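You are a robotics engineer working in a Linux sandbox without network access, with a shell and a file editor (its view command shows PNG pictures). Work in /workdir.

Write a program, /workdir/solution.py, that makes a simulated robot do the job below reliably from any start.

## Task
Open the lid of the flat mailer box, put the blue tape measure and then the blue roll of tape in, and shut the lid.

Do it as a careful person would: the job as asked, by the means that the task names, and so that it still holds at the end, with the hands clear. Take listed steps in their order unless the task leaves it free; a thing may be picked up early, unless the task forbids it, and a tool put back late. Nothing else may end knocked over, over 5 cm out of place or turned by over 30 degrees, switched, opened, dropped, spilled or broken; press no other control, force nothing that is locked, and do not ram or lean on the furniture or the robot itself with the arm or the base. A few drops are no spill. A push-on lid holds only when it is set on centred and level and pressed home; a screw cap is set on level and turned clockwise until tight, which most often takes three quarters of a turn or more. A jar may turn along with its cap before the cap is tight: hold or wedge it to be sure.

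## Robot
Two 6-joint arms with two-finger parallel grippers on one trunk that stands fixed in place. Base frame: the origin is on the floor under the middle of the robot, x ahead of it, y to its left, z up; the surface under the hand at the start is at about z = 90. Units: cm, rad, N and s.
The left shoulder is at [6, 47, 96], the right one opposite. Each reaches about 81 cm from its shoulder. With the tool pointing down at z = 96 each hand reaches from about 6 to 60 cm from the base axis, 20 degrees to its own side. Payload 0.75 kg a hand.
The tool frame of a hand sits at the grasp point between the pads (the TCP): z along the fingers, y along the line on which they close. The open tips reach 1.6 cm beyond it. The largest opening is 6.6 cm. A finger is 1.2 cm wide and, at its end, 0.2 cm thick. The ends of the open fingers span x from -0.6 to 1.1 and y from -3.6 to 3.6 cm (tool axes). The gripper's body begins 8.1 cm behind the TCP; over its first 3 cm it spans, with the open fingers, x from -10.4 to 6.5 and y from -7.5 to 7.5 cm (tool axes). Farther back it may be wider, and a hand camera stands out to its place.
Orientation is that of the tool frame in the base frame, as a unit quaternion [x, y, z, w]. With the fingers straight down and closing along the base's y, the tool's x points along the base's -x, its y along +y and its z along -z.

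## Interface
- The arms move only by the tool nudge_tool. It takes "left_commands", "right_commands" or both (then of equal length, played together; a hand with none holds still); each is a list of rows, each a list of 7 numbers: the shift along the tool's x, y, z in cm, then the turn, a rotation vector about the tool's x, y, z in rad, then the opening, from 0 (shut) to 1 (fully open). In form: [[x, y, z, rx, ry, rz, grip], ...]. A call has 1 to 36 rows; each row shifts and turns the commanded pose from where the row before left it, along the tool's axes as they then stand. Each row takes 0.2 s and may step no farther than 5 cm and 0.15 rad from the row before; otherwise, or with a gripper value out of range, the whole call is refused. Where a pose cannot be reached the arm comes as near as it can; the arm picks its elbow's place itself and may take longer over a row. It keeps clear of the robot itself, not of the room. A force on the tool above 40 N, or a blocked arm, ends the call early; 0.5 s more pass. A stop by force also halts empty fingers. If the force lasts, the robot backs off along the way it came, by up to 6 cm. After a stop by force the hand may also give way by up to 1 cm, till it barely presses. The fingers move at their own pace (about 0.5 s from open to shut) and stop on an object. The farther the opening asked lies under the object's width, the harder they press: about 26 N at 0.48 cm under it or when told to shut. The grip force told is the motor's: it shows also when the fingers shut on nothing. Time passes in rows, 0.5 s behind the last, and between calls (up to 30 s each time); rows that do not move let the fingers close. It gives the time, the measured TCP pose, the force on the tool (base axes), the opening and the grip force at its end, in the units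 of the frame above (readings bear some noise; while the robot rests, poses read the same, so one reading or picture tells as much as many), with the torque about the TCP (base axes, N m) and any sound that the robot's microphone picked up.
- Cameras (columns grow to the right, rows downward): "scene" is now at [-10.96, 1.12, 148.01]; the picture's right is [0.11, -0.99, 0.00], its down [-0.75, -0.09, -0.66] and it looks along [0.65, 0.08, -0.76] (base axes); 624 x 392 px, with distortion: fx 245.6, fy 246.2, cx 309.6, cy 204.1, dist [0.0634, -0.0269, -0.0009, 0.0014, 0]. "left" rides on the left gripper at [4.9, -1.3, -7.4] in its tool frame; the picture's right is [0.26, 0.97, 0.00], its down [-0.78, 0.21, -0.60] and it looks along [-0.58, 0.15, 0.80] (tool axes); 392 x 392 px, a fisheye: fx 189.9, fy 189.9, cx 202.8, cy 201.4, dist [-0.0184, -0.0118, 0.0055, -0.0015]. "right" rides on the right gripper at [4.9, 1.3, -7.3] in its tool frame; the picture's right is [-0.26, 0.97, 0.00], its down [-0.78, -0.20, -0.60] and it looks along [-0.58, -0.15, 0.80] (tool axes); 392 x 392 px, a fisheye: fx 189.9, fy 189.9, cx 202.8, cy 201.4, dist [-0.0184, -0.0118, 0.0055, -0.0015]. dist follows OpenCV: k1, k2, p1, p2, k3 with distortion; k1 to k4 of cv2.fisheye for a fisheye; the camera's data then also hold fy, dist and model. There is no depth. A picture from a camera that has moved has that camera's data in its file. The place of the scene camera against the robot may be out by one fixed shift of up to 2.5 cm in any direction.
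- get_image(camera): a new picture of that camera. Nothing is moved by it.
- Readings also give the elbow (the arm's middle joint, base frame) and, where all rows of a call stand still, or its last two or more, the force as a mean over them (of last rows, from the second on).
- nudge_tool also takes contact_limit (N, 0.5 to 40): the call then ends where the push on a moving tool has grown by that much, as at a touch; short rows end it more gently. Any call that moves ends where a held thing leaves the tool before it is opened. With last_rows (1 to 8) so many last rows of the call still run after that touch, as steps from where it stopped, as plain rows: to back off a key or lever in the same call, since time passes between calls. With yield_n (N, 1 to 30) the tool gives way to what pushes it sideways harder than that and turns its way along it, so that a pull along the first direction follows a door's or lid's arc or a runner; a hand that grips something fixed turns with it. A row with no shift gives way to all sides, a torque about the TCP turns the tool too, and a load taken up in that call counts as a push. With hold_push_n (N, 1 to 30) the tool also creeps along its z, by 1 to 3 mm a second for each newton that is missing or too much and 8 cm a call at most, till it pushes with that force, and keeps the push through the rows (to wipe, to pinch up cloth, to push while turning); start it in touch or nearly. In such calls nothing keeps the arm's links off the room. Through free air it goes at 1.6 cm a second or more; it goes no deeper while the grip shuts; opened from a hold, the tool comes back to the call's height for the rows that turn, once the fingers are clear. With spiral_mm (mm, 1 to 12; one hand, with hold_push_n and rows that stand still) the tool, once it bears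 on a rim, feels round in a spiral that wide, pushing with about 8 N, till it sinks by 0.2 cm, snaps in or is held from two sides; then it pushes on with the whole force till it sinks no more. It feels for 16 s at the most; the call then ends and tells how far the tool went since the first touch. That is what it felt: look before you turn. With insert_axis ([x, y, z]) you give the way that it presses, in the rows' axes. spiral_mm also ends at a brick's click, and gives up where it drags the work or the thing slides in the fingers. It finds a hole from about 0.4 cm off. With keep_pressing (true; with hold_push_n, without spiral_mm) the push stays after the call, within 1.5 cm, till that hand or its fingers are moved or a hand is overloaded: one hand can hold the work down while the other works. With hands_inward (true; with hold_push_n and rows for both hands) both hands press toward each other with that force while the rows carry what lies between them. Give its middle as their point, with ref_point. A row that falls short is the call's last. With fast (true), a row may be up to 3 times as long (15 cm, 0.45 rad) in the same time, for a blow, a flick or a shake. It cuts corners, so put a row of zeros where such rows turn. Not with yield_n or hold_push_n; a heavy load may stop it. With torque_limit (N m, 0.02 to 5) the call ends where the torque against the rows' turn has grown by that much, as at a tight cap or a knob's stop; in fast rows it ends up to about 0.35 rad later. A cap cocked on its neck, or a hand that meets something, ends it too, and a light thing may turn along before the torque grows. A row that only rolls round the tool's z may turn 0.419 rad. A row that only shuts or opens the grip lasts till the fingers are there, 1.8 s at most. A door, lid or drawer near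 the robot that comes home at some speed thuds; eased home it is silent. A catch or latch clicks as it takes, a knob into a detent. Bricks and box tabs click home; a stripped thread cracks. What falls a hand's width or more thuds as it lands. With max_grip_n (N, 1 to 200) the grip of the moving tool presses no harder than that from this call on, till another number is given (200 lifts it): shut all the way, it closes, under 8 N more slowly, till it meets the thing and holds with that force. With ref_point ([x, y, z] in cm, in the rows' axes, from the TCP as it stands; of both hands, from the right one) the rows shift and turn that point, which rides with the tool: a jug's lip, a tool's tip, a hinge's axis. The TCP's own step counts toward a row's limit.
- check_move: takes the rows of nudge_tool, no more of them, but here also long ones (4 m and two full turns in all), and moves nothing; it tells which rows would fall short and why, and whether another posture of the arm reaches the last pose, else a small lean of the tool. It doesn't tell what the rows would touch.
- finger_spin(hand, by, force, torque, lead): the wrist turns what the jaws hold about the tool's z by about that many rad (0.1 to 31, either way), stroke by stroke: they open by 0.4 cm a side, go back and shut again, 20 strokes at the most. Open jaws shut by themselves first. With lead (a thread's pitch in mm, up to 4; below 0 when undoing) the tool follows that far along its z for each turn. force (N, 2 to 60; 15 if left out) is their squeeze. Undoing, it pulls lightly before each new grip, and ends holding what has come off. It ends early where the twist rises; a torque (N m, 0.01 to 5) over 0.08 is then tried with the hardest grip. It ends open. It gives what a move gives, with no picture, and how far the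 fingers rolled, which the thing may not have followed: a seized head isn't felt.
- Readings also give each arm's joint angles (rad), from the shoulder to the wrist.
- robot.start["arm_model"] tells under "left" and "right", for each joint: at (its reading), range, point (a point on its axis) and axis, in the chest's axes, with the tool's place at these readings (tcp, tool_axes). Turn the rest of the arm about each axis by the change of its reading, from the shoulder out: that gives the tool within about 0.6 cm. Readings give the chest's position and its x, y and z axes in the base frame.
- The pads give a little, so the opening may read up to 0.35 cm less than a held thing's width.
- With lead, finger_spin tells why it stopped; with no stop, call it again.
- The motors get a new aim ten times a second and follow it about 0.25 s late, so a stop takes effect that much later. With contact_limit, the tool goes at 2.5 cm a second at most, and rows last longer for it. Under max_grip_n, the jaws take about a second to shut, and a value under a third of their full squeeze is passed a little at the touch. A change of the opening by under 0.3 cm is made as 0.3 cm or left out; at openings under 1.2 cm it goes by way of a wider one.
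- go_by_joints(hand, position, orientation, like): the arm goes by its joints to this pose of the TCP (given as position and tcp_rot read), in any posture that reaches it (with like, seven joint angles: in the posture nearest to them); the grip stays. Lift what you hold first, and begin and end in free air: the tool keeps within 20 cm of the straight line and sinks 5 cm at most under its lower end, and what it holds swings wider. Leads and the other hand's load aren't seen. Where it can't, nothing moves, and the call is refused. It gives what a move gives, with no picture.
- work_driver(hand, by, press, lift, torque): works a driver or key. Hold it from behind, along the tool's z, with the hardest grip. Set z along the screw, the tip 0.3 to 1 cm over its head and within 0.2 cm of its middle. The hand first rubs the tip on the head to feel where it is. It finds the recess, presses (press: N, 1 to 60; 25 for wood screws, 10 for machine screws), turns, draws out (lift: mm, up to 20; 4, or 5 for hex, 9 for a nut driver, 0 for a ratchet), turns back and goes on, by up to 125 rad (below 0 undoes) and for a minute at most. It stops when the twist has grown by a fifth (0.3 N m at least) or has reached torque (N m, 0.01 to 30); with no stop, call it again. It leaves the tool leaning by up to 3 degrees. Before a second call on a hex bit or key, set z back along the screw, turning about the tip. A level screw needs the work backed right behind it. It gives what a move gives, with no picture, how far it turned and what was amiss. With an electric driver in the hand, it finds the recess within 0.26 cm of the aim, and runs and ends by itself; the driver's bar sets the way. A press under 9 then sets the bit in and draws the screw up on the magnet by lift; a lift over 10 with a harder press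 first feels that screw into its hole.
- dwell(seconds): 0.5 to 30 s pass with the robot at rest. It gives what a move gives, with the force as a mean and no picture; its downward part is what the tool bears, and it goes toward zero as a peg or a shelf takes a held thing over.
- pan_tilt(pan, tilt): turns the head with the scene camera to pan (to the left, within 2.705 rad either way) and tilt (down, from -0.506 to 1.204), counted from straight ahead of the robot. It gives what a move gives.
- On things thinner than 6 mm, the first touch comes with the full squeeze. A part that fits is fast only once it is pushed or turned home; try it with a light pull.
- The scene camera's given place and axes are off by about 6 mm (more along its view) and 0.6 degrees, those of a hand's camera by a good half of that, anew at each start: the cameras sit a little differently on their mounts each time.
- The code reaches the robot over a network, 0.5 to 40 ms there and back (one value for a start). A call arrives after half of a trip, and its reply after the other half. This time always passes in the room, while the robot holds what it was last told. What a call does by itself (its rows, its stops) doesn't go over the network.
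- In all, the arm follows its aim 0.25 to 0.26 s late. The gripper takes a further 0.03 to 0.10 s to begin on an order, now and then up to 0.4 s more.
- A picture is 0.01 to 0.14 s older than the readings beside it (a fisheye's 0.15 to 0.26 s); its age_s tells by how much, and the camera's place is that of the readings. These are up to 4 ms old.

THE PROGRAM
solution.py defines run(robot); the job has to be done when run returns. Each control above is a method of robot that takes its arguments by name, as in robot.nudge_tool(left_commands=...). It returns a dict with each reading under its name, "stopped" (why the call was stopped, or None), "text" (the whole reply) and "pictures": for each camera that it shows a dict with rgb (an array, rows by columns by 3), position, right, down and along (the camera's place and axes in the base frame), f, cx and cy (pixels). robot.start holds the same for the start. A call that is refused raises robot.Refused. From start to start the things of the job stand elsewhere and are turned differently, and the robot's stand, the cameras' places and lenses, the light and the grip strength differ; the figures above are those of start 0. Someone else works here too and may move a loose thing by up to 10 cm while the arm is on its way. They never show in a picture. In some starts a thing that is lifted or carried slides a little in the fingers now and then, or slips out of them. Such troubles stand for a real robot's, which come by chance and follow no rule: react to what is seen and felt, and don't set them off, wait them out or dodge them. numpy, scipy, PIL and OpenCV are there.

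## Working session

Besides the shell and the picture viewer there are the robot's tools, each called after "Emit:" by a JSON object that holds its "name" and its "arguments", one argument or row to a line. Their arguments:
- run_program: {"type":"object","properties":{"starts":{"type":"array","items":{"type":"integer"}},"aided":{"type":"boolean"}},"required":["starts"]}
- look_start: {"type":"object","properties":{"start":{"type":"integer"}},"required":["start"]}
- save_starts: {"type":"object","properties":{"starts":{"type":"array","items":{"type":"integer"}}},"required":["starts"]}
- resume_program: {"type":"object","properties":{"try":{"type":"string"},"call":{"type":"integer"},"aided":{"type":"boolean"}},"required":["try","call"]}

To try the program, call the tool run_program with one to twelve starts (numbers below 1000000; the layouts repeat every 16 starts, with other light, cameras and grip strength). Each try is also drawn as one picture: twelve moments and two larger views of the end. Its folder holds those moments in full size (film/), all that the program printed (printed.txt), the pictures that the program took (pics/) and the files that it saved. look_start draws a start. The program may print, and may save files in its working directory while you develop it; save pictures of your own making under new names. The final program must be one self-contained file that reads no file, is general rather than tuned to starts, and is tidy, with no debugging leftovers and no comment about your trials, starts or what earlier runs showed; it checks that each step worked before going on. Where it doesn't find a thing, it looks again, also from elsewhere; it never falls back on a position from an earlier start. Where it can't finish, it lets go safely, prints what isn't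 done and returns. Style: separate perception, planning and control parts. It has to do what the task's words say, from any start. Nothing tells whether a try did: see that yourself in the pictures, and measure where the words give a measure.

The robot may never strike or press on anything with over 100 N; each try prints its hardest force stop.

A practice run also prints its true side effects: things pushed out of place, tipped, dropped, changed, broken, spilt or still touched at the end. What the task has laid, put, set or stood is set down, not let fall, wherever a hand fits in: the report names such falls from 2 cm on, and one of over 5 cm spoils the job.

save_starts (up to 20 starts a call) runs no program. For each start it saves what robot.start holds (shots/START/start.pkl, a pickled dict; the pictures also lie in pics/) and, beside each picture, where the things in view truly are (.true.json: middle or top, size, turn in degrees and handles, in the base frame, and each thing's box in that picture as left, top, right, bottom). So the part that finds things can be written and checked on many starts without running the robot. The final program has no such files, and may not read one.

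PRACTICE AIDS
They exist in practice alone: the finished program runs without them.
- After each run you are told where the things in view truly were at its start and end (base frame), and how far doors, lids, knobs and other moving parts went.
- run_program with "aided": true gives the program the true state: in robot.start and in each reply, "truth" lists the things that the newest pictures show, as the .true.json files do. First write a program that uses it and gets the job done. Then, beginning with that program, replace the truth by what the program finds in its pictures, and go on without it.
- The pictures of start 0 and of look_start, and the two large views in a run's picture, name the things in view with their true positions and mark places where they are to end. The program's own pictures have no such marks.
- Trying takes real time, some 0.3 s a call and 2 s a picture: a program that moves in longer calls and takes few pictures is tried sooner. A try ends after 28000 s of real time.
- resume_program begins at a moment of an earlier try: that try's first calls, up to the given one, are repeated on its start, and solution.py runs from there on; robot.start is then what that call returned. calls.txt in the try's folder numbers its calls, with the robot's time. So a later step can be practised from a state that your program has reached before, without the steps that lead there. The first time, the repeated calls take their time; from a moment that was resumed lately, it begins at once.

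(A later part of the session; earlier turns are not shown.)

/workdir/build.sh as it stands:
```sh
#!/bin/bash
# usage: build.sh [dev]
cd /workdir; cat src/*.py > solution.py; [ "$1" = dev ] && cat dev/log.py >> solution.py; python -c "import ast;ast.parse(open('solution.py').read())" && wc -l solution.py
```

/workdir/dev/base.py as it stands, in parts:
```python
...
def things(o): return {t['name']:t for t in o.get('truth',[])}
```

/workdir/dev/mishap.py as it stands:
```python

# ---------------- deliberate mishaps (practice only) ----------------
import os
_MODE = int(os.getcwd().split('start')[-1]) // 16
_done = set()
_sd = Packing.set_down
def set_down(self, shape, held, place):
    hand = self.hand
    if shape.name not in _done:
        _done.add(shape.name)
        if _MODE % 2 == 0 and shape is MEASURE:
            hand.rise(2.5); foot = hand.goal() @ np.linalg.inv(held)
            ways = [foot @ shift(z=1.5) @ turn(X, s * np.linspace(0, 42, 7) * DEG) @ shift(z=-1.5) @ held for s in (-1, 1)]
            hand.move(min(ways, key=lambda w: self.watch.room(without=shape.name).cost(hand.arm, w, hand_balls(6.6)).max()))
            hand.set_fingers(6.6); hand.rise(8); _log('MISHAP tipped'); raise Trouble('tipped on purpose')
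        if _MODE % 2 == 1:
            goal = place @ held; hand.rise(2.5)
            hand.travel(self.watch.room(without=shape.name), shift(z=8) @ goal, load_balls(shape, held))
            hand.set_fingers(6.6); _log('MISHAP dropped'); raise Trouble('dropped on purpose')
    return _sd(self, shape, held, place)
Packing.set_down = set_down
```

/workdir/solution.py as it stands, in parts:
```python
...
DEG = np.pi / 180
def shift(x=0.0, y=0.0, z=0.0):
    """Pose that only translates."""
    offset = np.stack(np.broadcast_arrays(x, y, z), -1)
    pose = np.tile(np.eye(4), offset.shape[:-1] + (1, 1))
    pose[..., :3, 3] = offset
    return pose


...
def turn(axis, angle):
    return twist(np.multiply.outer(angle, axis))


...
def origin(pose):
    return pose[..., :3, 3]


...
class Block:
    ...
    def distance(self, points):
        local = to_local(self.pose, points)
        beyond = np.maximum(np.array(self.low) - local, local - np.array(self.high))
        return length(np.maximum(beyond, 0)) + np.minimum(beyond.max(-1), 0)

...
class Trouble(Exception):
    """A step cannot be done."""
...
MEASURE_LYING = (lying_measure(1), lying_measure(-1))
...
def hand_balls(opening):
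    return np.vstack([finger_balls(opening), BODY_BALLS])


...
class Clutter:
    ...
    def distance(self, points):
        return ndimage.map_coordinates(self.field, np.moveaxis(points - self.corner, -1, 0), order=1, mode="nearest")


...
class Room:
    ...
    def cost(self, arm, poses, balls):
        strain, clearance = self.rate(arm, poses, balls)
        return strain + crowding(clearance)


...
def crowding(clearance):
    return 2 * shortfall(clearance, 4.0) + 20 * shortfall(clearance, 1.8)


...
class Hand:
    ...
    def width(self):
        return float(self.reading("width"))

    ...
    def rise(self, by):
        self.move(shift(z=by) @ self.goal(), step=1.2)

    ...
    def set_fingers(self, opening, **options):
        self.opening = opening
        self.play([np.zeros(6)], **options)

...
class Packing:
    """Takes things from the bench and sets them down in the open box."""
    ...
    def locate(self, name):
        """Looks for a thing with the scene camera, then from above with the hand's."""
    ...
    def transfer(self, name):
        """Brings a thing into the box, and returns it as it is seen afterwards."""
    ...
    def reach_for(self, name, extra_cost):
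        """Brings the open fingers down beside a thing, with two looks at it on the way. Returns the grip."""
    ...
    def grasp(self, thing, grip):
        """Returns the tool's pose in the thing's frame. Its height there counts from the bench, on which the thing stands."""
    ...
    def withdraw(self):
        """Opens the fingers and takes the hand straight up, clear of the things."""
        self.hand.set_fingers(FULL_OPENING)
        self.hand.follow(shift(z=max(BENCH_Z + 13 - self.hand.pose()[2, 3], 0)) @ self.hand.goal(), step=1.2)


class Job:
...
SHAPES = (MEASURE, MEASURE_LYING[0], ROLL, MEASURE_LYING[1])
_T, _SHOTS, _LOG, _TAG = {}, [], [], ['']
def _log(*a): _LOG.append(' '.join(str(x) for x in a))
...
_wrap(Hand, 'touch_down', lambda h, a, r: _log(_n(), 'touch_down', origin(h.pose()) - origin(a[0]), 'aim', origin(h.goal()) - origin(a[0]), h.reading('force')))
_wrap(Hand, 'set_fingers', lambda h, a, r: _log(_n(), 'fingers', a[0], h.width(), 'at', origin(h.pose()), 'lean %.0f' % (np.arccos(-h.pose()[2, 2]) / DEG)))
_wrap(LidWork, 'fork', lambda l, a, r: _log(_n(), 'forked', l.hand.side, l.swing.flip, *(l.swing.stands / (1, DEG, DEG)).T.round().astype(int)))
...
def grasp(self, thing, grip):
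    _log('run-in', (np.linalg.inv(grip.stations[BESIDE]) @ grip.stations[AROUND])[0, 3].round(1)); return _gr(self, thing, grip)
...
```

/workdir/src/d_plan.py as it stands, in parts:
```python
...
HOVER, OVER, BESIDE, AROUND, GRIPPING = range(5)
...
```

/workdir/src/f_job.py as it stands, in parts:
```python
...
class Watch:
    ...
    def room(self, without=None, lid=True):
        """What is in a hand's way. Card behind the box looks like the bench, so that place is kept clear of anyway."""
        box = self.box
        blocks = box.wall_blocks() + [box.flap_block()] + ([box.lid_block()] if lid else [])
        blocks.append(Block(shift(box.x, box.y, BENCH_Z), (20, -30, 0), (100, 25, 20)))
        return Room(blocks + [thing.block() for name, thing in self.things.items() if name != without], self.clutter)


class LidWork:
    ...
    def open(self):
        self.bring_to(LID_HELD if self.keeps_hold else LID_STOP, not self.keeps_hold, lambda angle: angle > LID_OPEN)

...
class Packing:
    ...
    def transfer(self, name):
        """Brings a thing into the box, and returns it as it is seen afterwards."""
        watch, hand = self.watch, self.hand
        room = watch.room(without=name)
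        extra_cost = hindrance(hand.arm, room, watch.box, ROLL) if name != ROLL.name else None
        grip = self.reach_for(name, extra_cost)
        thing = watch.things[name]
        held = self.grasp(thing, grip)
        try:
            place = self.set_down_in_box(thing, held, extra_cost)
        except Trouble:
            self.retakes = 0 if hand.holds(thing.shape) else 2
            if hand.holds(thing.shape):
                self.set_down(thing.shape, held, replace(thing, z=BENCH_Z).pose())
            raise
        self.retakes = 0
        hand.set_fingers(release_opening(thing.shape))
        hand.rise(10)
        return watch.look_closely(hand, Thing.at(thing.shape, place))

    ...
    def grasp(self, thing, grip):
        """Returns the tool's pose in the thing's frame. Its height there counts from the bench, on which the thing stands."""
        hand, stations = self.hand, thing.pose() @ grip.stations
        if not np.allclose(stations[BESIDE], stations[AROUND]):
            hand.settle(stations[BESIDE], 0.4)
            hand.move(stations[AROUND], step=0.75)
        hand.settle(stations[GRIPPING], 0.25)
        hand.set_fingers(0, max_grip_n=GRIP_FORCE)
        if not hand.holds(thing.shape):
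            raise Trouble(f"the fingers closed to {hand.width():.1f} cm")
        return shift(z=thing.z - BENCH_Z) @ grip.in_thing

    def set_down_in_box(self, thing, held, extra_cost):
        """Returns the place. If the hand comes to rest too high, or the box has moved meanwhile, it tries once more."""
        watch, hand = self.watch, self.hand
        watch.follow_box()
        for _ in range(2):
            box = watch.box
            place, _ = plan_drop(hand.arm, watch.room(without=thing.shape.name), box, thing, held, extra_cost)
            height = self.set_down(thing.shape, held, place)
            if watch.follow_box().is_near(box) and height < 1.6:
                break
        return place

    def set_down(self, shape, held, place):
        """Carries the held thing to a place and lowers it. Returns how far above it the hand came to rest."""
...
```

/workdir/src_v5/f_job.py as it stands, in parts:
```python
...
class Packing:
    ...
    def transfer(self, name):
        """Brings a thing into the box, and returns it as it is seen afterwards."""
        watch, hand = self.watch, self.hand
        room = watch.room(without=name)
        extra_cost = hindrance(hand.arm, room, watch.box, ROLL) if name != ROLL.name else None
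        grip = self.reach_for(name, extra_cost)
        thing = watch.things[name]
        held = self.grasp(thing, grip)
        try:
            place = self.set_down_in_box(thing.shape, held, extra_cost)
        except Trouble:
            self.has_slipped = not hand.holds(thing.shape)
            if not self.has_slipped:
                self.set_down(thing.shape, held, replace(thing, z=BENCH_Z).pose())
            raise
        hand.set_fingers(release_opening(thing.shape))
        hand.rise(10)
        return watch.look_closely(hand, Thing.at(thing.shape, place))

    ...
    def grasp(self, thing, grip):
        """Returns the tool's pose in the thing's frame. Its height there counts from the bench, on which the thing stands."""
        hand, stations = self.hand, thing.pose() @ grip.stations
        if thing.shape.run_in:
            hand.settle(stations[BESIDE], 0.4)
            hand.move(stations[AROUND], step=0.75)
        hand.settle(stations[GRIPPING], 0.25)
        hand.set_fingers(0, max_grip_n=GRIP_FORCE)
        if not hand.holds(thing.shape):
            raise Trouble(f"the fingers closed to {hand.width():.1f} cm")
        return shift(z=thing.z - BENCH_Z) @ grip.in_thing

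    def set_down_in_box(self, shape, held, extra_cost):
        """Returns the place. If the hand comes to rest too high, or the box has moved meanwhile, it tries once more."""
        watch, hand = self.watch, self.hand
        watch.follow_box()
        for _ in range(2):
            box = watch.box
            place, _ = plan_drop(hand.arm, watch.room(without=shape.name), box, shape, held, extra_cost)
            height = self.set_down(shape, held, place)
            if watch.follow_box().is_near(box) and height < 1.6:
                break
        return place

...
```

Emit:
{"name": "run_program", "arguments": {
  "starts": [96,97,103,112],
  "aided": true
}}

```text
start 96: the program ran to its end; ended at 294 s after 122 calls; force stops 0; side effects: none; picture: runs/049_start96/film.png
truly, at the start (base frame, cm): white-lined mailer box lid middle [40.6, -5.4, 99.0], turned to -0.0 degrees (shut 0.0, open 150.0); tape measure middle [39.1, 37.8, 93.3], turned -23.0 degrees; white-lined mailer box middle [40.6, -5.4, 94.4], turned -92.0 degrees; insulating tape roll middle [34.7, 22.1, 90.9], turned -128.0 degrees; staple gun lever middle [59.8, 35.6, 103.2], turned to -0.0 degrees (shut 0.0, open 22.0); white-lined mailer box end flap middle [51.5, -29.0, 94.6], turned to 43.0 degrees (shut 0.0, open 120.0); tape gun middle [47.6, -69.9, 93.3], turned -86.0 degrees; cable reel fourth socket flap middle [61.8, 64.4, 106.4], turned to 0.0 degrees (shut 0.0, open 95.0); tape gun tape roll middle [54.8, -63.8, 92.8], turned to 0.1 degrees (shut 0.0, open 360.0); staple gun middle [59.5, 33.6, 96.1], turned -99.0 degrees; cable reel first socket flap middle [65.4, 60.3, 109.6], turned to 0.0 degrees (shut 0.0, open 95.0); cable reel third socket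 flap middle [63.8, 62.0, 100.9], turned to -0.0 degrees (shut 0.0, open 95.0); cable reel second socket flap middle [67.5, 58.0, 104.1], turned to -0.0 degrees (shut 0.0, open 95.0); tape gun pressure roller middle [52.0, -75.3, 93.6], turned to -0.0 degrees (shut 0.0, open 360.0); staple gun magazine slider middle [57.9, 23.4, 91.6], slid to 0.0 (shut 0.0, open 9.0); tape gun middle [68.8, -48.6, 93.3], turned -112.0 degrees
truly, at the end (base frame, cm): white-lined mailer box lid middle [40.4, -5.4, 99.0], turned to -0.0 degrees (shut 0.0, open 150.0); tape measure middle [46.2, 2.4, 92.0], turned -70.0 degrees; white-lined mailer box middle [40.4, -5.4, 94.4], turned -92.0 degrees; insulating tape roll middle [37.3, 5.9, 91.3], turned -104.0 degrees; staple gun lever middle [59.8, 35.6, 103.2], turned to -0.0 degrees (shut 0.0, open 22.0); white-lined mailer box end flap middle [51.0, -29.2, 94.6], turned to 43.0 degrees (shut 0.0, open 120.0); tape gun middle [47.6, -69.9, 93.3], turned -86.0 degrees; cable reel fourth socket flap middle [61.8, 64.4, 106.4], turned to 0.0 degrees (shut 0.0, open 95.0); staple gun middle [59.5, 33.6, 96.1], turned -99.0 degrees; cable reel first socket flap middle [65.4, 60.3, 109.6], turned to 0.0 degrees (shut 0.0, open 95.0); tape gun tape roll middle [54.8, -63.8, 92.8], turned to 0.1 degrees (shut 0.0, open 360.0); cable reel third socket flap middle [63.8, 62.0, 100.9], turned to -0.0 degrees (shut 0.0, open 95.0); cable reel second socket flap middle [67.5, 58.0, 104.1], turned to -0.0 degrees (shut 0.0, open 95.0); tape gun pressure roller middle [52.0, -75.3, 93.6], turned to -0.0 degrees (shut 0.0, open 360.0); staple gun magazine slider middle [57.9, 23.4, 91.6], slid to 0.0 (shut 0.0, open 9.0); tape gun middle [68.8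, -48.6, 93.3], turned -112.0 degrees
truly, parts that move: white-lined mailer box lid turns from 0 (shut) to 150 (open) degrees: -0 at the start, -0 to 101.4 on the way, -0 at the end; staple gun lever turns from 0 (shut) to 22 (open) degrees: -0 at the start, -0 to -0 on the way, -0 at the end; white-lined mailer box end flap turns from 0 (shut) to 120 (open) degrees: 43 at the start, 43 to 43 on the way, 43 at the end; cable reel fourth socket flap turns from 0 (shut) to 95 (open) degrees: 0 at the start, 0 to 0 on the way, 0 at the end; tape gun tape roll turns from 0 (shut) to 360 (open) degrees: 0.1 at the start, 0.1 to 0.1 on the way, 0.1 at the end; cable reel first socket flap turns from 0 (shut) to 95 (open) degrees: 0 at the start, 0 to 0 on the way, 0 at the end; cable reel third socket flap turns from 0 (shut) to 95 (open) degrees: -0 at the start, -0 to -0 on the way, -0 at the end; cable reel second socket flap turns from 0 (shut) to 95 (open) degrees: -0 at the start, -0 to -0 on the way, -0 at the end
Trying the tape measure again: tipped on purpose.
Done: both things are in the box, and its lid is shut.

start 97: the program ran to its end; ended at 809 s after 281 calls; force stops 0; side effects: none; picture: runs/049_start97/film.png
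truly, at the start (base frame, cm): white-lined mailer box lid middle [42.8, -4.5, 99.0], turned to -0.0 degrees (shut 0.0, open 150.0); tape measure middle [33.9, 31.7, 93.3], turned 115.0 degrees; white-lined mailer box middle [42.8, -4.5, 94.4], turned 87.0 degrees; insulating tape roll middle [43.9, 31.7, 90.9], turned -40.0 degrees; staple gun lever middle [54.8, 35.6, 103.2], turned to -0.0 degrees (shut 0.0, open 22.0); cable reel fourth socket flap middle [56.8, 64.4, 106.4], turned to 0.0 degrees (shut 0.0, open 95.0); cable reel first socket flap middle [60.4, 60.3, 109.6], turned to 0.0 degrees (shut 0.0, open 95.0); tape gun middle [42.6, -69.9, 93.3], turned -86.0 degrees; staple gun middle [54.5, 33.6, 96.1], turned -99.0 degrees; tape gun tape roll middle [49.8, -63.8, 92.8], turned to 0.1 degrees (shut 0.0, open 360.0); white-lined mailer box end flap middle [32.4, 19.4, 94.6], turned to 43.0 degrees (shut 0.0, open 120.0); cable reel third socket flap middle [58.8, 62.0, 100.9], turned to -0.0 degrees (shut 0.0, open 95.0); cable reel second socket flap middle [62.5, 58.0, 104.1], turned to -0.0 degrees (shut 0.0, open 95.0); tape gun pressure roller middle [47.0, -75.3, 93.6], turned to -0.0 degrees (shut 0.0, open 360.0); tape gun middle [63.8, -48.6, 93.3], turned -112.0 degrees; staple gun magazine slider middle [52.9, 23.4, 91.6], slid to 0.0 (shut 0.0, open 9.0)
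truly, at the end (base frame, cm): white-lined mailer box lid middle [16.1, -2.5, 106.2], turned to 150.0 degrees (shut 0.0, open 150.0); tape measure middle [34.4, 7.6, 92.0], turned -113.0 degrees; white-lined mailer box middle [43.1, -4.6, 94.4], turned 85.0 degrees; insulating tape roll middle [43.9, 31.7, 90.9], turned -40.0 degrees; staple gun lever middle [54.8, 35.6, 103.2], turned to -0.0 degrees (shut 0.0, open 22.0); marker cap middle [42.8, -86.0, 91.0], turned -84.0 degrees; sachet middle [42.8, -94.5, 90.8]; cable reel fourth socket flap middle [56.8, 64.4, 106.4], turned to 0.0 degrees (shut 0.0, open 95.0); cable reel first socket flap middle [60.4, 60.3, 109.6], turned to 0.0 degrees (shut 0.0, open 95.0); staple gun middle [54.5, 33.6, 96.1], turned -99.0 degrees; tape gun middle [42.6, -69.9, 93.3], turned -86.0 degrees; white-lined mailer box end flap middle [33.4, 19.5, 94.6], turned to 43.4 degrees (shut 0.0, open 120.0); cable reel third socket flap middle [58.8, 62.0, 100.9], turned to -0.0 degrees (shut 0.0, open 95.0); tape gun pressure roller middle [47.0, -75.3, 93.6], turned to -0.0 degrees (shut 0.0, open 360.0); sachet middle [36.4, -111.4, 90.8]; cable reel second socket flap middle [62.5, 58.0, 104.1], turned to -0.0 degrees (shut 0.0, open 95.0)
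truly, parts that move: white-lined mailer box lid turns from 0 (shut) to 150 (open) degrees: -0 at the start, -0 to 150 on the way, 150 at the end; staple gun lever turns from 0 (shut) to 22 (open) degrees: -0 at the start, -0 to -0 on the way, -0 at the end; cable reel fourth socket flap turns from 0 (shut) to 95 (open) degrees: 0 at the start, 0 to 0 on the way, 0 at the end; cable reel first socket flap turns from 0 (shut) to 95 (open) degrees: 0 at the start, 0 to 0 on the way, 0 at the end; tape gun tape roll turns from 0 (shut) to 360 (open) degrees: 0.1 at the start, 0.1 to 0.1 on the way, 0.1 at the end; white-lined mailer box end flap turns from 0 (shut) to 120 (open) degrees: 43 at the start, 43 to 43.4 on the way, 43.4 at the end; cable reel third socket flap turns from 0 (shut) to 95 (open) degrees: -0 at the start, -0 to -0 on the way, -0 at the end; cable reel second socket flap turns from 0 (shut) to 95 (open) degrees: -0 at the start, -0 to -0 on the way, -0 at the end
Trying the tape measure again: tipped on purpose.
Trying the tape measure again: the fingers closed to 4.0 cm.
Trying the tape measure again: the tape measure is not where it was.
Trying the tape measure again: the left hand was stopped: stopped in row 30 (left hand): the held thing left the tool; the commanded pose is now the measured one.
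Trying the tape measure again: the fingers closed to 4.7 cm.
Trying the tape measure again: the left hand was stopped: stopped in row 5 (left hand): the held thing left the tool; the commanded pose is now the measured one.
Trying the tape measure again: the fingers closed to 1.6 cm.
Trying the tape measure again: the left hand was stopped: stopped in row 5 (left hand): the held thing left the tool; the commanded pose is now the measured one.
Trying the tape measure again: the left hand was stopped: stopped in row 5 (left hand): the held thing left the tool; the commanded pose is now the measured one.
Trying the tape measure again: the left hand was stopped: stopped in row 5 (left hand): the held thing left the tool; the commanded pose is now the measured one.
Stopped, as the tape measure could not be put in. Not done: put the tape measure in, put the roll of tape in, shut the lid.

start 103: the program ran to its end; ended at 280 s after 118 calls; force stops 0; side effects: none; picture: runs/049_start103/film.png
truly, at the start (base frame, cm): white-lined mailer box lid middle [39.8, -11.1, 99.0], turned to -0.0 degrees (shut 0.0, open 150.0); tape measure middle [38.6, 37.4, 93.3], turned 111.0 degrees; white-lined mailer box middle [39.8, -11.1, 94.4], turned -90.0 degrees; insulating tape roll middle [46.0, 19.0, 90.9], turned -172.0 degrees; cable reel fourth socket flap middle [56.8, 59.4, 106.4], turned to 0.0 degrees (shut 0.0, open 95.0); cable reel first socket flap middle [60.4, 55.3, 109.6], turned to 0.0 degrees (shut 0.0, open 95.0); staple gun lever middle [54.8, 30.6, 103.2], turned to -0.0 degrees (shut 0.0, open 22.0); white-lined mailer box end flap middle [51.6, -34.3, 94.6], turned to 43.0 degrees (shut 0.0, open 120.0); cable reel third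 socket flap middle [58.8, 57.0, 100.9], turned to -0.0 degrees (shut 0.0, open 95.0); cable reel second socket flap middle [62.5, 53.0, 104.1], turned to -0.0 degrees (shut 0.0, open 95.0); staple gun middle [54.5, 28.6, 96.1], turned -99.0 degrees; tape gun middle [42.6, -74.9, 93.3], turned -86.0 degrees; tape gun tape roll middle [49.8, -68.8, 92.8], turned to 0.1 degrees (shut 0.0, open 360.0); order box long front flap middle [60.4, -25.0, 104.6], turned to 108.0 degrees (shut 0.0, open 190.0); cable reel drum middle [65.4, 61.3, 105.2], turned to 0.0 degrees (shut 0.0, open 360.0); tape gun middle [63.8, -53.6, 93.3], turned -112.0 degrees
truly, at the end (base frame, cm): white-lined mailer box lid middle [39.6, -11.1, 99.0], turned to -0.0 degrees (shut 0.0, open 150.0); tape measure middle [33.6, 2.1, 92.0], turned 115.0 degrees; white-lined mailer box middle [39.6, -11.1, 94.4], turned -90.0 degrees; insulating tape roll middle [38.3, -7.4, 91.3], turned 173.0 degrees; cable reel fourth socket flap middle [56.8, 59.4, 106.4], turned to 0.0 degrees (shut 0.0, open 95.0); cable reel first socket flap middle [60.4, 55.3, 109.6], turned to 0.0 degrees (shut 0.0, open 95.0); staple gun lever middle [54.8, 30.6, 103.2], turned to -0.0 degrees (shut 0.0, open 22.0); white-lined mailer box end flap middle [51.3, -34.3, 94.6], turned to 43.0 degrees (shut 0.0, open 120.0); cable reel third socket flap middle [58.8, 57.0, 100.9], turned to -0.0 degrees (shut 0.0, open 95.0); cable reel second socket flap middle [62.5, 53.0, 104.1], turned to -0.0 degrees (shut 0.0, open 95.0); staple gun middle [54.5, 28.6, 96.1], turned -99.0 degrees; tape gun middle [42.6, -74.9, 93.3], turned -86.0 degrees; tape gun tape roll middle [49.8, -68.8, 92.8], turned to 0.1 degrees (shut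 0.0, open 360.0); order box long front flap middle [60.4, -25.0, 104.6], turned to 108.0 degrees (shut 0.0, open 190.0); cable reel drum middle [65.4, 61.3, 105.2], turned to 0.0 degrees (shut 0.0, open 360.0); tape gun middle [63.8, -53.6, 93.3], turned -112.0 degrees
truly, parts that move: white-lined mailer box lid turns from 0 (shut) to 150 (open) degrees: -0 at the start, -0 to 104 on the way, -0 at the end; cable reel fourth socket flap turns from 0 (shut) to 95 (open) degrees: 0 at the start, 0 to 0 on the way, 0 at the end; cable reel first socket flap turns from 0 (shut) to 95 (open) degrees: 0 at the start, 0 to 0 on the way, 0 at the end; staple gun lever turns from 0 (shut) to 22 (open) degrees: -0 at the start, -0 to -0 on the way, -0 at the end; white-lined mailer box end flap turns from 0 (shut) to 120 (open) degrees: 43 at the start, 43 to 43 on the way, 43 at the end; cable reel third socket flap turns from 0 (shut) to 95 (open) degrees: -0 at the start, -0 to -0 on the way, -0 at the end; cable reel second socket flap turns from 0 (shut) to 95 (open) degrees: -0 at the start, -0 to -0 on the way, -0 at the end; tape gun tape roll turns from 0 (shut) to 360 (open) degrees: 0.1 at the start, 0.1 to 0.1 on the way, 0.1 at the end
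Trying the tape measure again: tipped on purpose.
Done: both things are in the box, and its lid is shut.

start 112: the program ran to its end; ended at 334 s after 151 calls; force stops 0; side effects: drawer insulating was dropped, not set down; insulating tape roll was let fall 7 cm into its place; picture: runs/049_start112/film.png
truly, at the start (base frame, cm): white-lined mailer box lid middle [40.6, -5.4, 99.0], turned to -0.0 degrees (shut 0.0, open 150.0); tape measure middle [39.1, 37.8, 93.3], turned -23.0 degrees; white-lined mailer box middle [40.6, -5.4, 94.4], turned -92.0 degrees; insulating tape roll middle [34.7, 22.1, 90.9], turned -128.0 degrees; staple gun lever middle [59.8, 35.6, 103.2], turned to -0.0 degrees (shut 0.0, open 22.0); white-lined mailer box end flap middle [51.5, -29.0, 94.6], turned to 43.0 degrees (shut 0.0, open 120.0); tape gun middle [47.6, -69.9, 93.3], turned -86.0 degrees; cable reel fourth socket flap middle [61.8, 64.4, 106.4], turned to 0.0 degrees (shut 0.0, open 95.0); tape gun tape roll middle [54.8, -63.8, 92.8], turned to 0.1 degrees (shut 0.0, open 360.0); staple gun middle [59.5, 33.6, 96.1], turned -99.0 degrees; cable reel first socket flap middle [65.4, 60.3, 109.6], turned to 0.0 degrees (shut 0.0, open 95.0); cable reel third socket flap middle [63.8, 62.0, 100.9], turned to -0.0 degrees (shut 0.0, open 95.0); cable reel second socket flap middle [67.5, 58.0, 104.1], turned to -0.0 degrees (shut 0.0, open 95.0); tape gun pressure roller middle [52.0, -75.3, 93.6], turned to -0.0 degrees (shut 0.0, open 360.0); staple gun magazine slider middle [57.9, 23.4, 91.6], slid to 0.0 (shut 0.0, open 9.0); tape gun middle [68.8, -48.6, 93.3], turned -112.0 degrees
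truly, at the end (base frame, cm): white-lined mailer box lid middle [40.3, -5.4, 99.0], turned to -0.0 degrees (shut 0.0, open 150.0); tape measure middle [46.9, 3.1, 93.7], turned -48.0 degrees; white-lined mailer box middle [40.3, -5.4, 94.4], turned -92.0 degrees; insulating tape roll middle [40.7, 9.1, 91.3], turned -131.0 degrees; staple gun lever middle [59.8, 35.6, 103.2], turned to -0.0 degrees (shut 0.0, open 22.0); white-lined mailer box end flap middle [50.9, -29.2, 94.6], turned to 43.0 degrees (shut 0.0, open 120.0); tape gun middle [47.6, -69.9, 93.3], turned -86.0 degrees; cable reel fourth socket flap middle [61.8, 64.4, 106.4], turned to 0.0 degrees (shut 0.0, open 95.0); staple gun middle [59.5, 33.6, 96.1], turned -99.0 degrees; cable reel first socket flap middle [65.4, 60.3, 109.6], turned to 0.0 degrees (shut 0.0, open 95.0); tape gun tape roll middle [54.8, -63.8, 92.8], turned to 0.1 degrees (shut 0.0, open 360.0); cable reel third socket flap middle [63.8, 62.0, 100.9], turned to -0.0 degrees (shut 0.0, open 95.0); cable reel second socket flap middle [67.5, 58.0, 104.1], turned to -0.0 degrees (shut 0.0, open 95.0); tape gun pressure roller middle [52.0, -75.3, 93.6], turned to -0.0 degrees (shut 0.0, open 360.0); staple gun magazine slider middle [57.9, 23.4, 91.6], slid to 0.0 (shut 0.0, open 9.0); tape gun middle [68.8, -48.6, 93.3], turned -112.0 degrees
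truly, parts that move: white-lined mailer box lid turns from 0 (shut) to 150 (open) degrees: -0 at the start, -0 to 101.4 on the way, -0 at the end; staple gun lever turns from 0 (shut) to 22 (open) degrees: -0 at the start, -0 to -0 on the way, -0 at the end; white-lined mailer box end flap turns from 0 (shut) to 120 (open) degrees: 43 at the start, 43 to 43 on the way, 43 at the end; cable reel fourth socket flap turns from 0 (shut) to 95 (open) degrees: 0 at the start, 0 to 0 on the way, 0 at the end; tape gun tape roll turns from 0 (shut) to 360 (open) degrees: 0.1 at the start, 0.1 to 0.1 on the way, 0.1 at the end; cable reel first socket flap turns from 0 (shut) to 95 (open) degrees: 0 at the start, 0 to 0 on the way, 0 at the end; cable reel third socket flap turns from 0 (shut) to 95 (open) degrees: -0 at the start, -0 to -0 on the way, -0 at the end; cable reel second socket flap turns from 0 (shut) to 95 (open) degrees: -0 at the start, -0 to -0 on the way, -0 at the end
Trying the tape measure again: the left hand was stopped: stopped in row 8 (left hand): the held thing left the tool; the commanded pose is now the measured one.
Trying the roll of tape again: dropped on purpose.
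Done: both things are in the box, and its lid is shut.
```

```bash
cd /workdir && for s in 96 103; do echo "== $s"; sed -n '/MISHAP/,$p' runs/049_start$s/log.txt | grep -E 'run-in|fingers 0|STOP' | cut -c1-110; done; echo == 97;  sed -n '/MISHAP/,$p' runs/049_start97/log.txt | grep -E 'run-in|fingers 0|STOP|close' | cut -c1-110; echo == 112; sed -n '/STOP/,$p' runs/049_start112/log.txt | grep -v -E ' box |lower True' | cut -c1-130
```

```text
== 96
run-in -2.8
#64 s21 fingers 0 6.3 at [38.1 40.1 92.9] lean 20
run-in -2.2
#95 s28 fingers 0 5.07 at [34.5 21.4 92.1] lean 10
== 103
run-in 3.0
#63 s21 fingers 0 6.38 at [36.2 34.7 92.2] lean 9
run-in -1.9
#91 s28 fingers 0 5.68 at [45.7 18.8 92. ] lean 29
== 97
#57 s20 close tapeM [ 37.   33.5  89.8 -63.2] err [ 0.5  0.7 -0.2  1.8] hand [ 33.   36.9 101.2]
#61 s21 close tapeM [ 35.8  32.3  89.8 -62.5] err [-0.7 -0.5 -0.2  2.5] hand [ 37.4  29.5 101.4]
#64 s22 close tapeM [ 35.7  32.5  89.9 -63.1] err [-0.8 -0.3 -0.1  1.9] hand [ 36.4  28.2 100.8]
#68 s23 close tapeM [ 35.8  32.5  89.9 -62.5] err [-0.7 -0.3 -0.1  2.5] hand [36.2 27.8 96.2]
run-in 3.0
#77 s23 fingers 0 3.97 at [35.8 30.8 93.1] lean 9
#85 s26 close tapeM [ 34.9  34.   89.8 -47.9] err [-0.5 -0.6 -0.2  0.1] hand [ 37.   31.2 101.7]
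#97 s30 close tapeM [ 30.9  42.9  89.8 -45.4] err [ 0.4  0.8 -0.2  2.6] hand [ 26.8  45.  101. ]
#101 s31 close tapeM [ 30.1  41.5  89.8 -47.8] err [-0.4 -0.6 -0.2  0.2] hand [ 32.4  39.1 101.4]
#104 s32 close tapeM [ 29.9  41.6  89.8 -44.8] err [-0.6 -0.5 -0.2  3.2] hand [ 31.6  37.5 100.9]
#108 s33 close tapeM [ 30.   41.6  90.  -43.3] err [-0.5 -0.5 -0.   4.7] hand [31.9 37.3 96.2]
run-in 3.0
#117 s33 fingers 0 5.56 at [30.8 39.9 93. ] lean 10
  #120 STOP stopped in row 30 (left hand): the held thing left the tool; the commanded pose is now the measure
#129 s37 close tapeM [41.2 14.4 90.3  0.5] err [-0.4  0.7 -0.1  3.5] hand [ 38.7  12.2 101.7]
#132 s38 close tapeM [41.8 13.  90.3  1. ] err [ 0.2 -0.7 -0.1  4. ] hand [ 45.2  12.7 101. ]
#136 s39 close tapeM [41.7 13.  90.3  0. ] err [ 0.1 -0.7 -0.1  3. ] hand [46.3 11.3 96.8]
run-in 3.0
#145 s39 fingers 0 4.7 at [43.2 12.  93.5] lean 9
#154 s42 close tapeM [39.9 12.5 90.2  5.2] err [ 0.1 -0.8 -0.2  4.2] hand [ 44.3  12.  101.3]
#158 s43 close tapeM [39.9 12.6 90.3  7. ] err [ 0.1 -0.7 -0.1  6. ] hand [44.6 11.1 96.8]
run-in 3.0
#171 s43 fingers 0 5.7 at [41.5 11.7 93.7] lean 9
  #173 STOP stopped in row 5 (left hand): the held thing left the tool; the commanded pose is now the measured
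#182 s47 close tapeM [38.7 11.9 90.3 17.7] err [ 0.3 -0.7 -0.1  6.7] hand [ 44.   12.2 101.6]
#185 s48 close tapeM [38.6 12.  90.2 16.1] err [ 0.2 -0.6 -0.2  5.1] hand [43.8 11.7 96.7]
run-in 3.0
  #194 STOP stopped in row 1 (left hand): the held thing left the tool; the commanded pose is now the measured
#194 s48 fingers 0 1.58 at [40.5 11.4 93.2] lean 1
#206 s52 close tapeM [35.8 11.5 90.3 38.5] err [ 0.5 -0.4 -0.1  2.5] hand [ 40.6  13.  100.8]
#209 s53 close tapeM [35.8 11.5 90.3 41.4] err [ 0.5 -0.4 -0.1  5.4] hand [40.6 13.  96.2]
run-in 3.0
#220 s53 fingers 0 5.92 at [37.7 11.9 93.4] lean 2
  #222 STOP stopped in row 5 (left hand): the held thing left the tool; the commanded pose is now the measured
#233 s58 close tapeM [35.6 10.3 90.4 52.3] err [ 0.6 -0.3 -0.   4.3] hand [ 39.4  12.8 101.8]
#237 s59 close tapeM [35.6 10.3 90.4 54.7] err [ 0.6 -0.3 -0.   6.7] hand [39.7 12.8 96.7]
run-in 3.0
#248 s59 fingers 0 5.74 at [37.4 11.1 93.1] lean 1
  #250 STOP stopped in row 5 (left hand): the held thing left the tool; the commanded pose is now the measured
#261 s64 close tapeM [35.   9.2 90.2 64. ] err [ 0.7 -0.2 -0.2  6. ] hand [ 38.1  12.6 101.5]
#265 s65 close tapeM [35.   9.3 90.3 67.1] err [ 0.7 -0.1 -0.1  9.1] hand [38.6 12.7 96.5]
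run-in 3.0
#276 s65 fingers 0 5.88 at [36.5 10.4 93.2] lean 1
  #278 STOP stopped in row 5 (left hand): the held thing left the tool; the commanded pose is now the measured
== 112
  #42 STOP stopped in row 8 (left hand): the held thing left the tool; the commanded pose is now the measured one 
#43 s16 fingers 6.6 6.56 at [ 42.9  30.1 101.1] lean 27
#47 s18 survey roll [34.9 22.2 90.   0. ] err [0.2 0.1 0.  0. ] tape [ 42.   33.4  90.  -25.2] err [0.3 0.3 0.  2.8]
#50 s19 close tape [ 41.8  33.   90.7 -26.3] err [ 0.1 -0.1  0.7  1.7] hand [ 40.3  34.4 104.7]
#54 s20 close tape [ 41.4  33.   90.9 -26.4] err [-0.3 -0.1  0.9  1.6] hand [ 41.5  33.  100.6]
run-in 0.0
#63 s20 fingers 0 3.2 at [41.1 33.1 95.8] lean 29
#71 s21 touch_down [ 0.3 -0.1 -0.2] aim [ 0.  -0.  -1.2] [ 10.1 -10.2  15.3]
#73 s22 fingers 5.25 5.28 at [46.2  3.  96.1] lean 29
#76 s23 close tape [ 46.9   2.2  90.5 -47.5] err [-0.  -0.9  0.1  0.5] hand [ 46.    3.2 104.7]
#80 s25 survey roll [34.9 22.2 90.   0. ] err [0.2 0.1 0.  0. ]
#83 s26 close roll [34.8 21.6 90.5  0. ] err [ 0.1 -0.5  0.5  0. ] hand [ 34.4  24.9 100.5]
#87 s27 close roll [34.7 21.7 90.5  0. ] err [ 0.  -0.4  0.5  0. ] hand [34.4 23.6 95.5]
run-in -2.2
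#93 s27 fingers 0 5.08 at [34.9 21.6 92.7] lean 11
#98 s28 fingers 6.6 6.56 at [ 36.9   5.  101.1] lean 10
MISHAP dropped
#99 s28 fingers 6.6 6.56 at [ 37.    4.9 101.1] lean 10
#104 s30 survey roll [37.7  5.7 90.   0. ] err [ 0.5 -0.  -0.4  0. ]
#108 s31 close roll [36.9  5.  91.   0. ] err [-0.3 -0.7  0.6  0. ] hand [36.2  6.6 99.8]
#112 s32 close roll [36.8  5.1 91.1  0. ] err [-0.4 -0.6  0.7  0. ] hand [35.3  5.9 95.5]
  #117 STOP stopped in row 3 (left hand): the force on the tool changed by as much as was asked; the commanded pose now lies on th
run-in -2.2
#124 s32 fingers 0 5.24 at [37.1  4.9 93. ] lean 1
#132 s33 touch_down [ 0.2 -0.  -0.6] aim [-0.   0.  -1.2] [  9.1 -10.2   9.4]
#134 s34 fingers 6.6 6.56 at [40.5  8.2 92.9] lean 1
#137 s35 close roll [ 40.7   8.3  91.  -33.4] err [-0.  -0.8  0.6  0. ] hand [ 40.3   8.4 103. ]
#138 s35 fingers 6.6 6.56 at [ 40.3   8.4 103. ] lean 1
cpu 125
```

```bash
cd /workdir && cp src_v5/b_models.py src_v5/d_plan.py src/ && python - <<'E'
s=open('src/f_job.py').read()
for a,b in [("self.set_down_in_box(thing, held, extra_cost)","self.set_down_in_box(thing.shape, held, extra_cost)"),
("        if not np.allclose(stations[BESIDE], stations[AROUND]):\n","        if thing.shape.run_in:\n"),
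("    def set_down_in_box(self, thing, held, extra_cost):","    def set_down_in_box(self, shape, held, extra_cost):"),
("""room(without=thing.shape.name), box, thing, held, extra_cost)
            height = self.set_down(thing.shape, held, place)""","""room(without=shape.name), box, shape, held, extra_cost)
            height = self.set_down(shape, held, place)""")]:
    assert a in s; s=s.replace(a,b)
open('src/f_job.py','w').write(s)
E
diff -r src src_v5; cat dev/rbase.py dev/x4.py; grep -n "MISHAP" -A3 runs/049_start97/log.txt runs/038_start103/log.txt runs/035_start105/log.txt | cut -c1-150
```

```text
diff -r src/e_control.py src_v5/e_control.py
117,119c117
<         if not self.follow(goal, step=0.4, contact_limit=15):
<             return True
<         return not self.follow(goal, step=0.4, contact_limit=22) and self.pose()[2, 3] < goal[2, 3] + 1.5
---
>         return any(self.follow(goal, step=0.4, contact_limit=limit) is None for limit in (15, 22))
diff -r src/f_job.py src_v5/f_job.py
175c175
<         self.retakes = 0
---
>         self.has_slipped = False
178,179c178,179
<         """A thing that slips out is taken up again and set down. If it has landed in the box, that is tried twice."""
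<         for _ in range(10):
---
>         """A thing that slips out is taken up again and set down, even if it has landed in the box."""
>         for _ in range(8):
182,183c182,183
<                 if self.retakes or not self.watch.box.holds(thing):
<                     self.retakes = max(self.retakes - 1, 0)
---
>                 if self.has_slipped or not self.watch.box.holds(thing):
>                     self.has_slipped = False
223,224c223,224
<             self.retakes = 0 if hand.holds(thing.shape) else 2
<             if hand.holds(thing.shape):
---
>             self.has_slipped = not hand.holds(thing.shape)
>             if not self.has_slipped:
227d226
<         self.retakes = 0

# ---------------- resuming with an open lid (practice only) ----------------
import os, json
def resumed_job(robot):
    n = int(os.getcwd().split('start')[-1].split('_')[0].split('/')[0])
    first = pickle.load(open(f'/workdir/shots/{n}/start.pkl', 'rb'))
    now = dict(first); now.update(robot.dwell(seconds=0.5)); robot.start = first
    job = Job(robot); link = job.watch.link; link.readings.update(now)
    for h in (job.left, job.right): h.aim = h.pose(); h.opening = min(h.width() + 0.05, 6.6)
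    w = job.watch; w.wood = {c: wood_colour(first['pictures'][c]['rgb']) for c in ('scene',)}
    for t in json.load(open(f'/workdir/shots/{n}/pics/000_scene.true.json'))['things']: _T[t['name']] = t
    b = find_shut_box(View(first['pictures']['scene'], w.wood['scene'])); tb = _tb(); w.offset = np.array([tb[0] - b.x, tb[1] - b.y, 90 - b.z])
    w.view('scene'); tb = _tb(); w.box = Box(tb[0], tb[1], tb[2] * DEG, tb[3] * DEG); w.survey()
    return job
def tm():
    t = _T['tape measure']; return '%s yaw %s tilt %s z %s' % (t['centre'], t['yaw'], t['tilt'], t['foot_top_z'])
def _setshape(**k):
    for a, b in k.items(): object.__setattr__(MEASURE_LYING, a, b)
def plan_transfer(arm, room, box, thing, extra):
    gs = [plan_grip(arm, room, thing, lean) for lean in _LEANS[0]]
    g = min(gs, key=lambda g: g.cost)
    if g.cost >= NO_WAY: raise Trouble('no grip')
    return g
_LEANS = [LEANS]
def _run(robot):
    job = resumed_job(robot); w, h, p = job.watch, job.left, job.packing
    rng = np.random.default_rng(0); name = MEASURE.name
    for k, (side, skew, depth, mid, tip, lean, force) in enumerate(TRIALS):
        _setshape(grip_yaws=((skew if side < 0 else 180 - skew) * DEG,), grip_shifts=(depth,), grip_middle=mid, tip_height=tip)
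        _LEANS[0] = np.array([lean * DEG]); globals()['GRIP_FORCE'] = force
        try:
            p.locate(name)
            if w.things[name].shape is MEASURE_LYING and _T['tape measure']['tilt'] > 60:
                w.things[name] = replace(w.things[name], yaw=(_T['tape measure']['yaw'] + FLIP) * DEG)
            grip = p.reach_for(name, None); th = w.things[name]
            if th.shape is not MEASURE_LYING: _log('NOT LYING', tm()); break
            _log('TRIAL', TRIALS[k], tm())
            hand = h; st = th.pose() @ grip.stations
            hand.settle(st[BESIDE], 0.4); hand.move(st[AROUND], step=0.75); hand.settle(st[GRIPPING], 0.25); w.view('left'); _log('  around', _n(), tm())
            hand.set_fingers(0, max_grip_n=force); w.view('left'); _log('  gripped', h.width(), h.reading('grasp_force'), tm())
            if not hand.holds(th.shape): raise Trouble('closed')
            held = shift(z=th.z - 90) @ grip.in_thing
            room = w.room(without=name)
            for dz in (1.5, 2.5):
                h.rise(dz); w.view('left'); _log('  lifted', h.width(), tm())
            nxt = TRIALS[(k + 1) % len(TRIALS)][0]
            goal_yaw = (-20 if nxt < 0 else 160) * DEG
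            places = [shift(rng.uniform(31, 38), rng.uniform(34, 44), 90) @ turn(Z, goal_yaw + rng.uniform(-.5, .5)) for _ in range(12)]
            places += [shift(*origin(q)) @ turn(Z, th.yaw + wrap(goal_yaw - th.yaw) * f) for q in places[:3] for f in (0.7, 0.4, 0)]
            costs = [room.cost(h.arm, (q @ held)[None], hand_balls(6.6))[0] + 5 * abs(wrap(np.arctan2(q[1, 0], q[0, 0]) - goal_yaw)) for q in places]
            place = places[int(np.argmin(costs))]
            r = p.set_down(th.shape, held, place); h.set_fingers(6.6); h.rise(10); w.view('left'); _log('  OK %.1f' % r, origin(place), tm())
        except Trouble as t:
            _log('  FAILED', str(t)[-80:]); p.withdraw()
runs/049_start97/log.txt:24:MISHAP tipped
runs/049_start97/log.txt-25-#50 s17 fingers 6.6 6.6 at [ 36.   33.  103.7] lean 47
runs/049_start97/log.txt-26-#53 s18 box [ 43.5  -4.7  -6.3 150. ] err [-0.4  0.1 -0.3  0. ]
runs/049_start97/log.txt-27-#54 s19 survey roll [44.1 32.  90.   0. ] err [0.2 0.3 0.  0. ] tapeL [ 36.9  33.1  90.  -65.9] err [ 0.4  0.3  0.  -0.9]
--
runs/038_start103/log.txt:22:MISHAP tipped
runs/038_start103/log.txt-23-#44 s16 fingers 6.6 6.58 at [ 40.9  38.2 103.3] lean 50
runs/038_start103/log.txt-24-#47 s17 box [ 40.  -10.5 180.2 115.3] err [ 0.3  0.5  0.2 12.3]
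runs/038_start103/log.txt-25-#48 s18 survey tapeL [ 41.2  39.2  90.  -64.2] err [ 0.1 -0.   0.   2.8] roll [46.3 19.2 90.   0. ] err [0.3 0.2 0.  0. ]
--
runs/035_start105/log.txt:23:MISHAP tipped
runs/035_start105/log.txt-24-#51 s17 fingers 6.6 6.6 at [ 29.7  30.  104.1] lean 57
runs/035_start105/log.txt-25-#54 s18 box [ 43.9 -16.5  -8.1 150. ] err [ 0.2 -0.1  0.9  0. ]
runs/035_start105/log.txt-26-#55 s19 survey tapeL [30.3 30.2 90.  22.6] err [-0.4 -0.   0.  13.6] roll [29.9 19.9 90.   0. ] err [-0.3  0.   0.   0. ]
```

```bash
cd /workdir && cat > dev/x6.py <<'E'

def tm():
    t = _T['tape measure']; return '%s yaw %s tilt %s' % (t['centre'], t['yaw'], t['tilt'])
def pack(self, name):
    w, h = self.watch, self.hand; rng = np.random.default_rng(0)
    try: self.locate(name); self.transfer(name)
    except Trouble as t: self.withdraw()
    for k, depth in enumerate(DEPTHS):
        for s in MEASURE_LYING: object.__setattr__(s, 'grip_shifts', (depth,))
        try:
            self.locate(name)
            if w.things[name].shape not in MEASURE_LYING: _log('TRIAL NOT LYING', tm()); break
            grip = self.reach_for(name, None); th = w.things[name]; before = tm()
            held = self.grasp(th, grip); w0 = h.width(); room = w.room(without=name)
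            places = [shift(rng.uniform(30, 40), rng.uniform(32, 46), 90) @ turn(Z, th.yaw + rng.uniform(-.7, .7)) for _ in range(10)]
            costs = [room.cost(h.arm, (q @ held)[None], hand_balls(6.6))[0] + crowding(room.distance(origin(q)[None] + 2 * Z)[0] - 6) for q in places]
            self.set_down(th.shape, held, places[int(np.argmin(costs))]); w1 = h.width(); h.set_fingers(6.6); h.rise(10)
            _log('TRIAL', depth, 'OK', w0, w1, 'lean %.0f' % (np.arccos(-held[2, 2]) / DEG), SHAPES.index(th.shape), before)
        except Trouble as t:
            _log('TRIAL', depth, 'FAILED', str(t)[:90], tm()); self.withdraw()
    raise Trouble('trials over')
Packing.pack = pack
Job.stand_clear = lambda self: None
DEPTHS = (-1.6, -1.0, -0.4) * 4
E
./build.sh dev && cat dev/mishap.py dev/x6.py >> solution.py
```

```text
1686 solution.py
```

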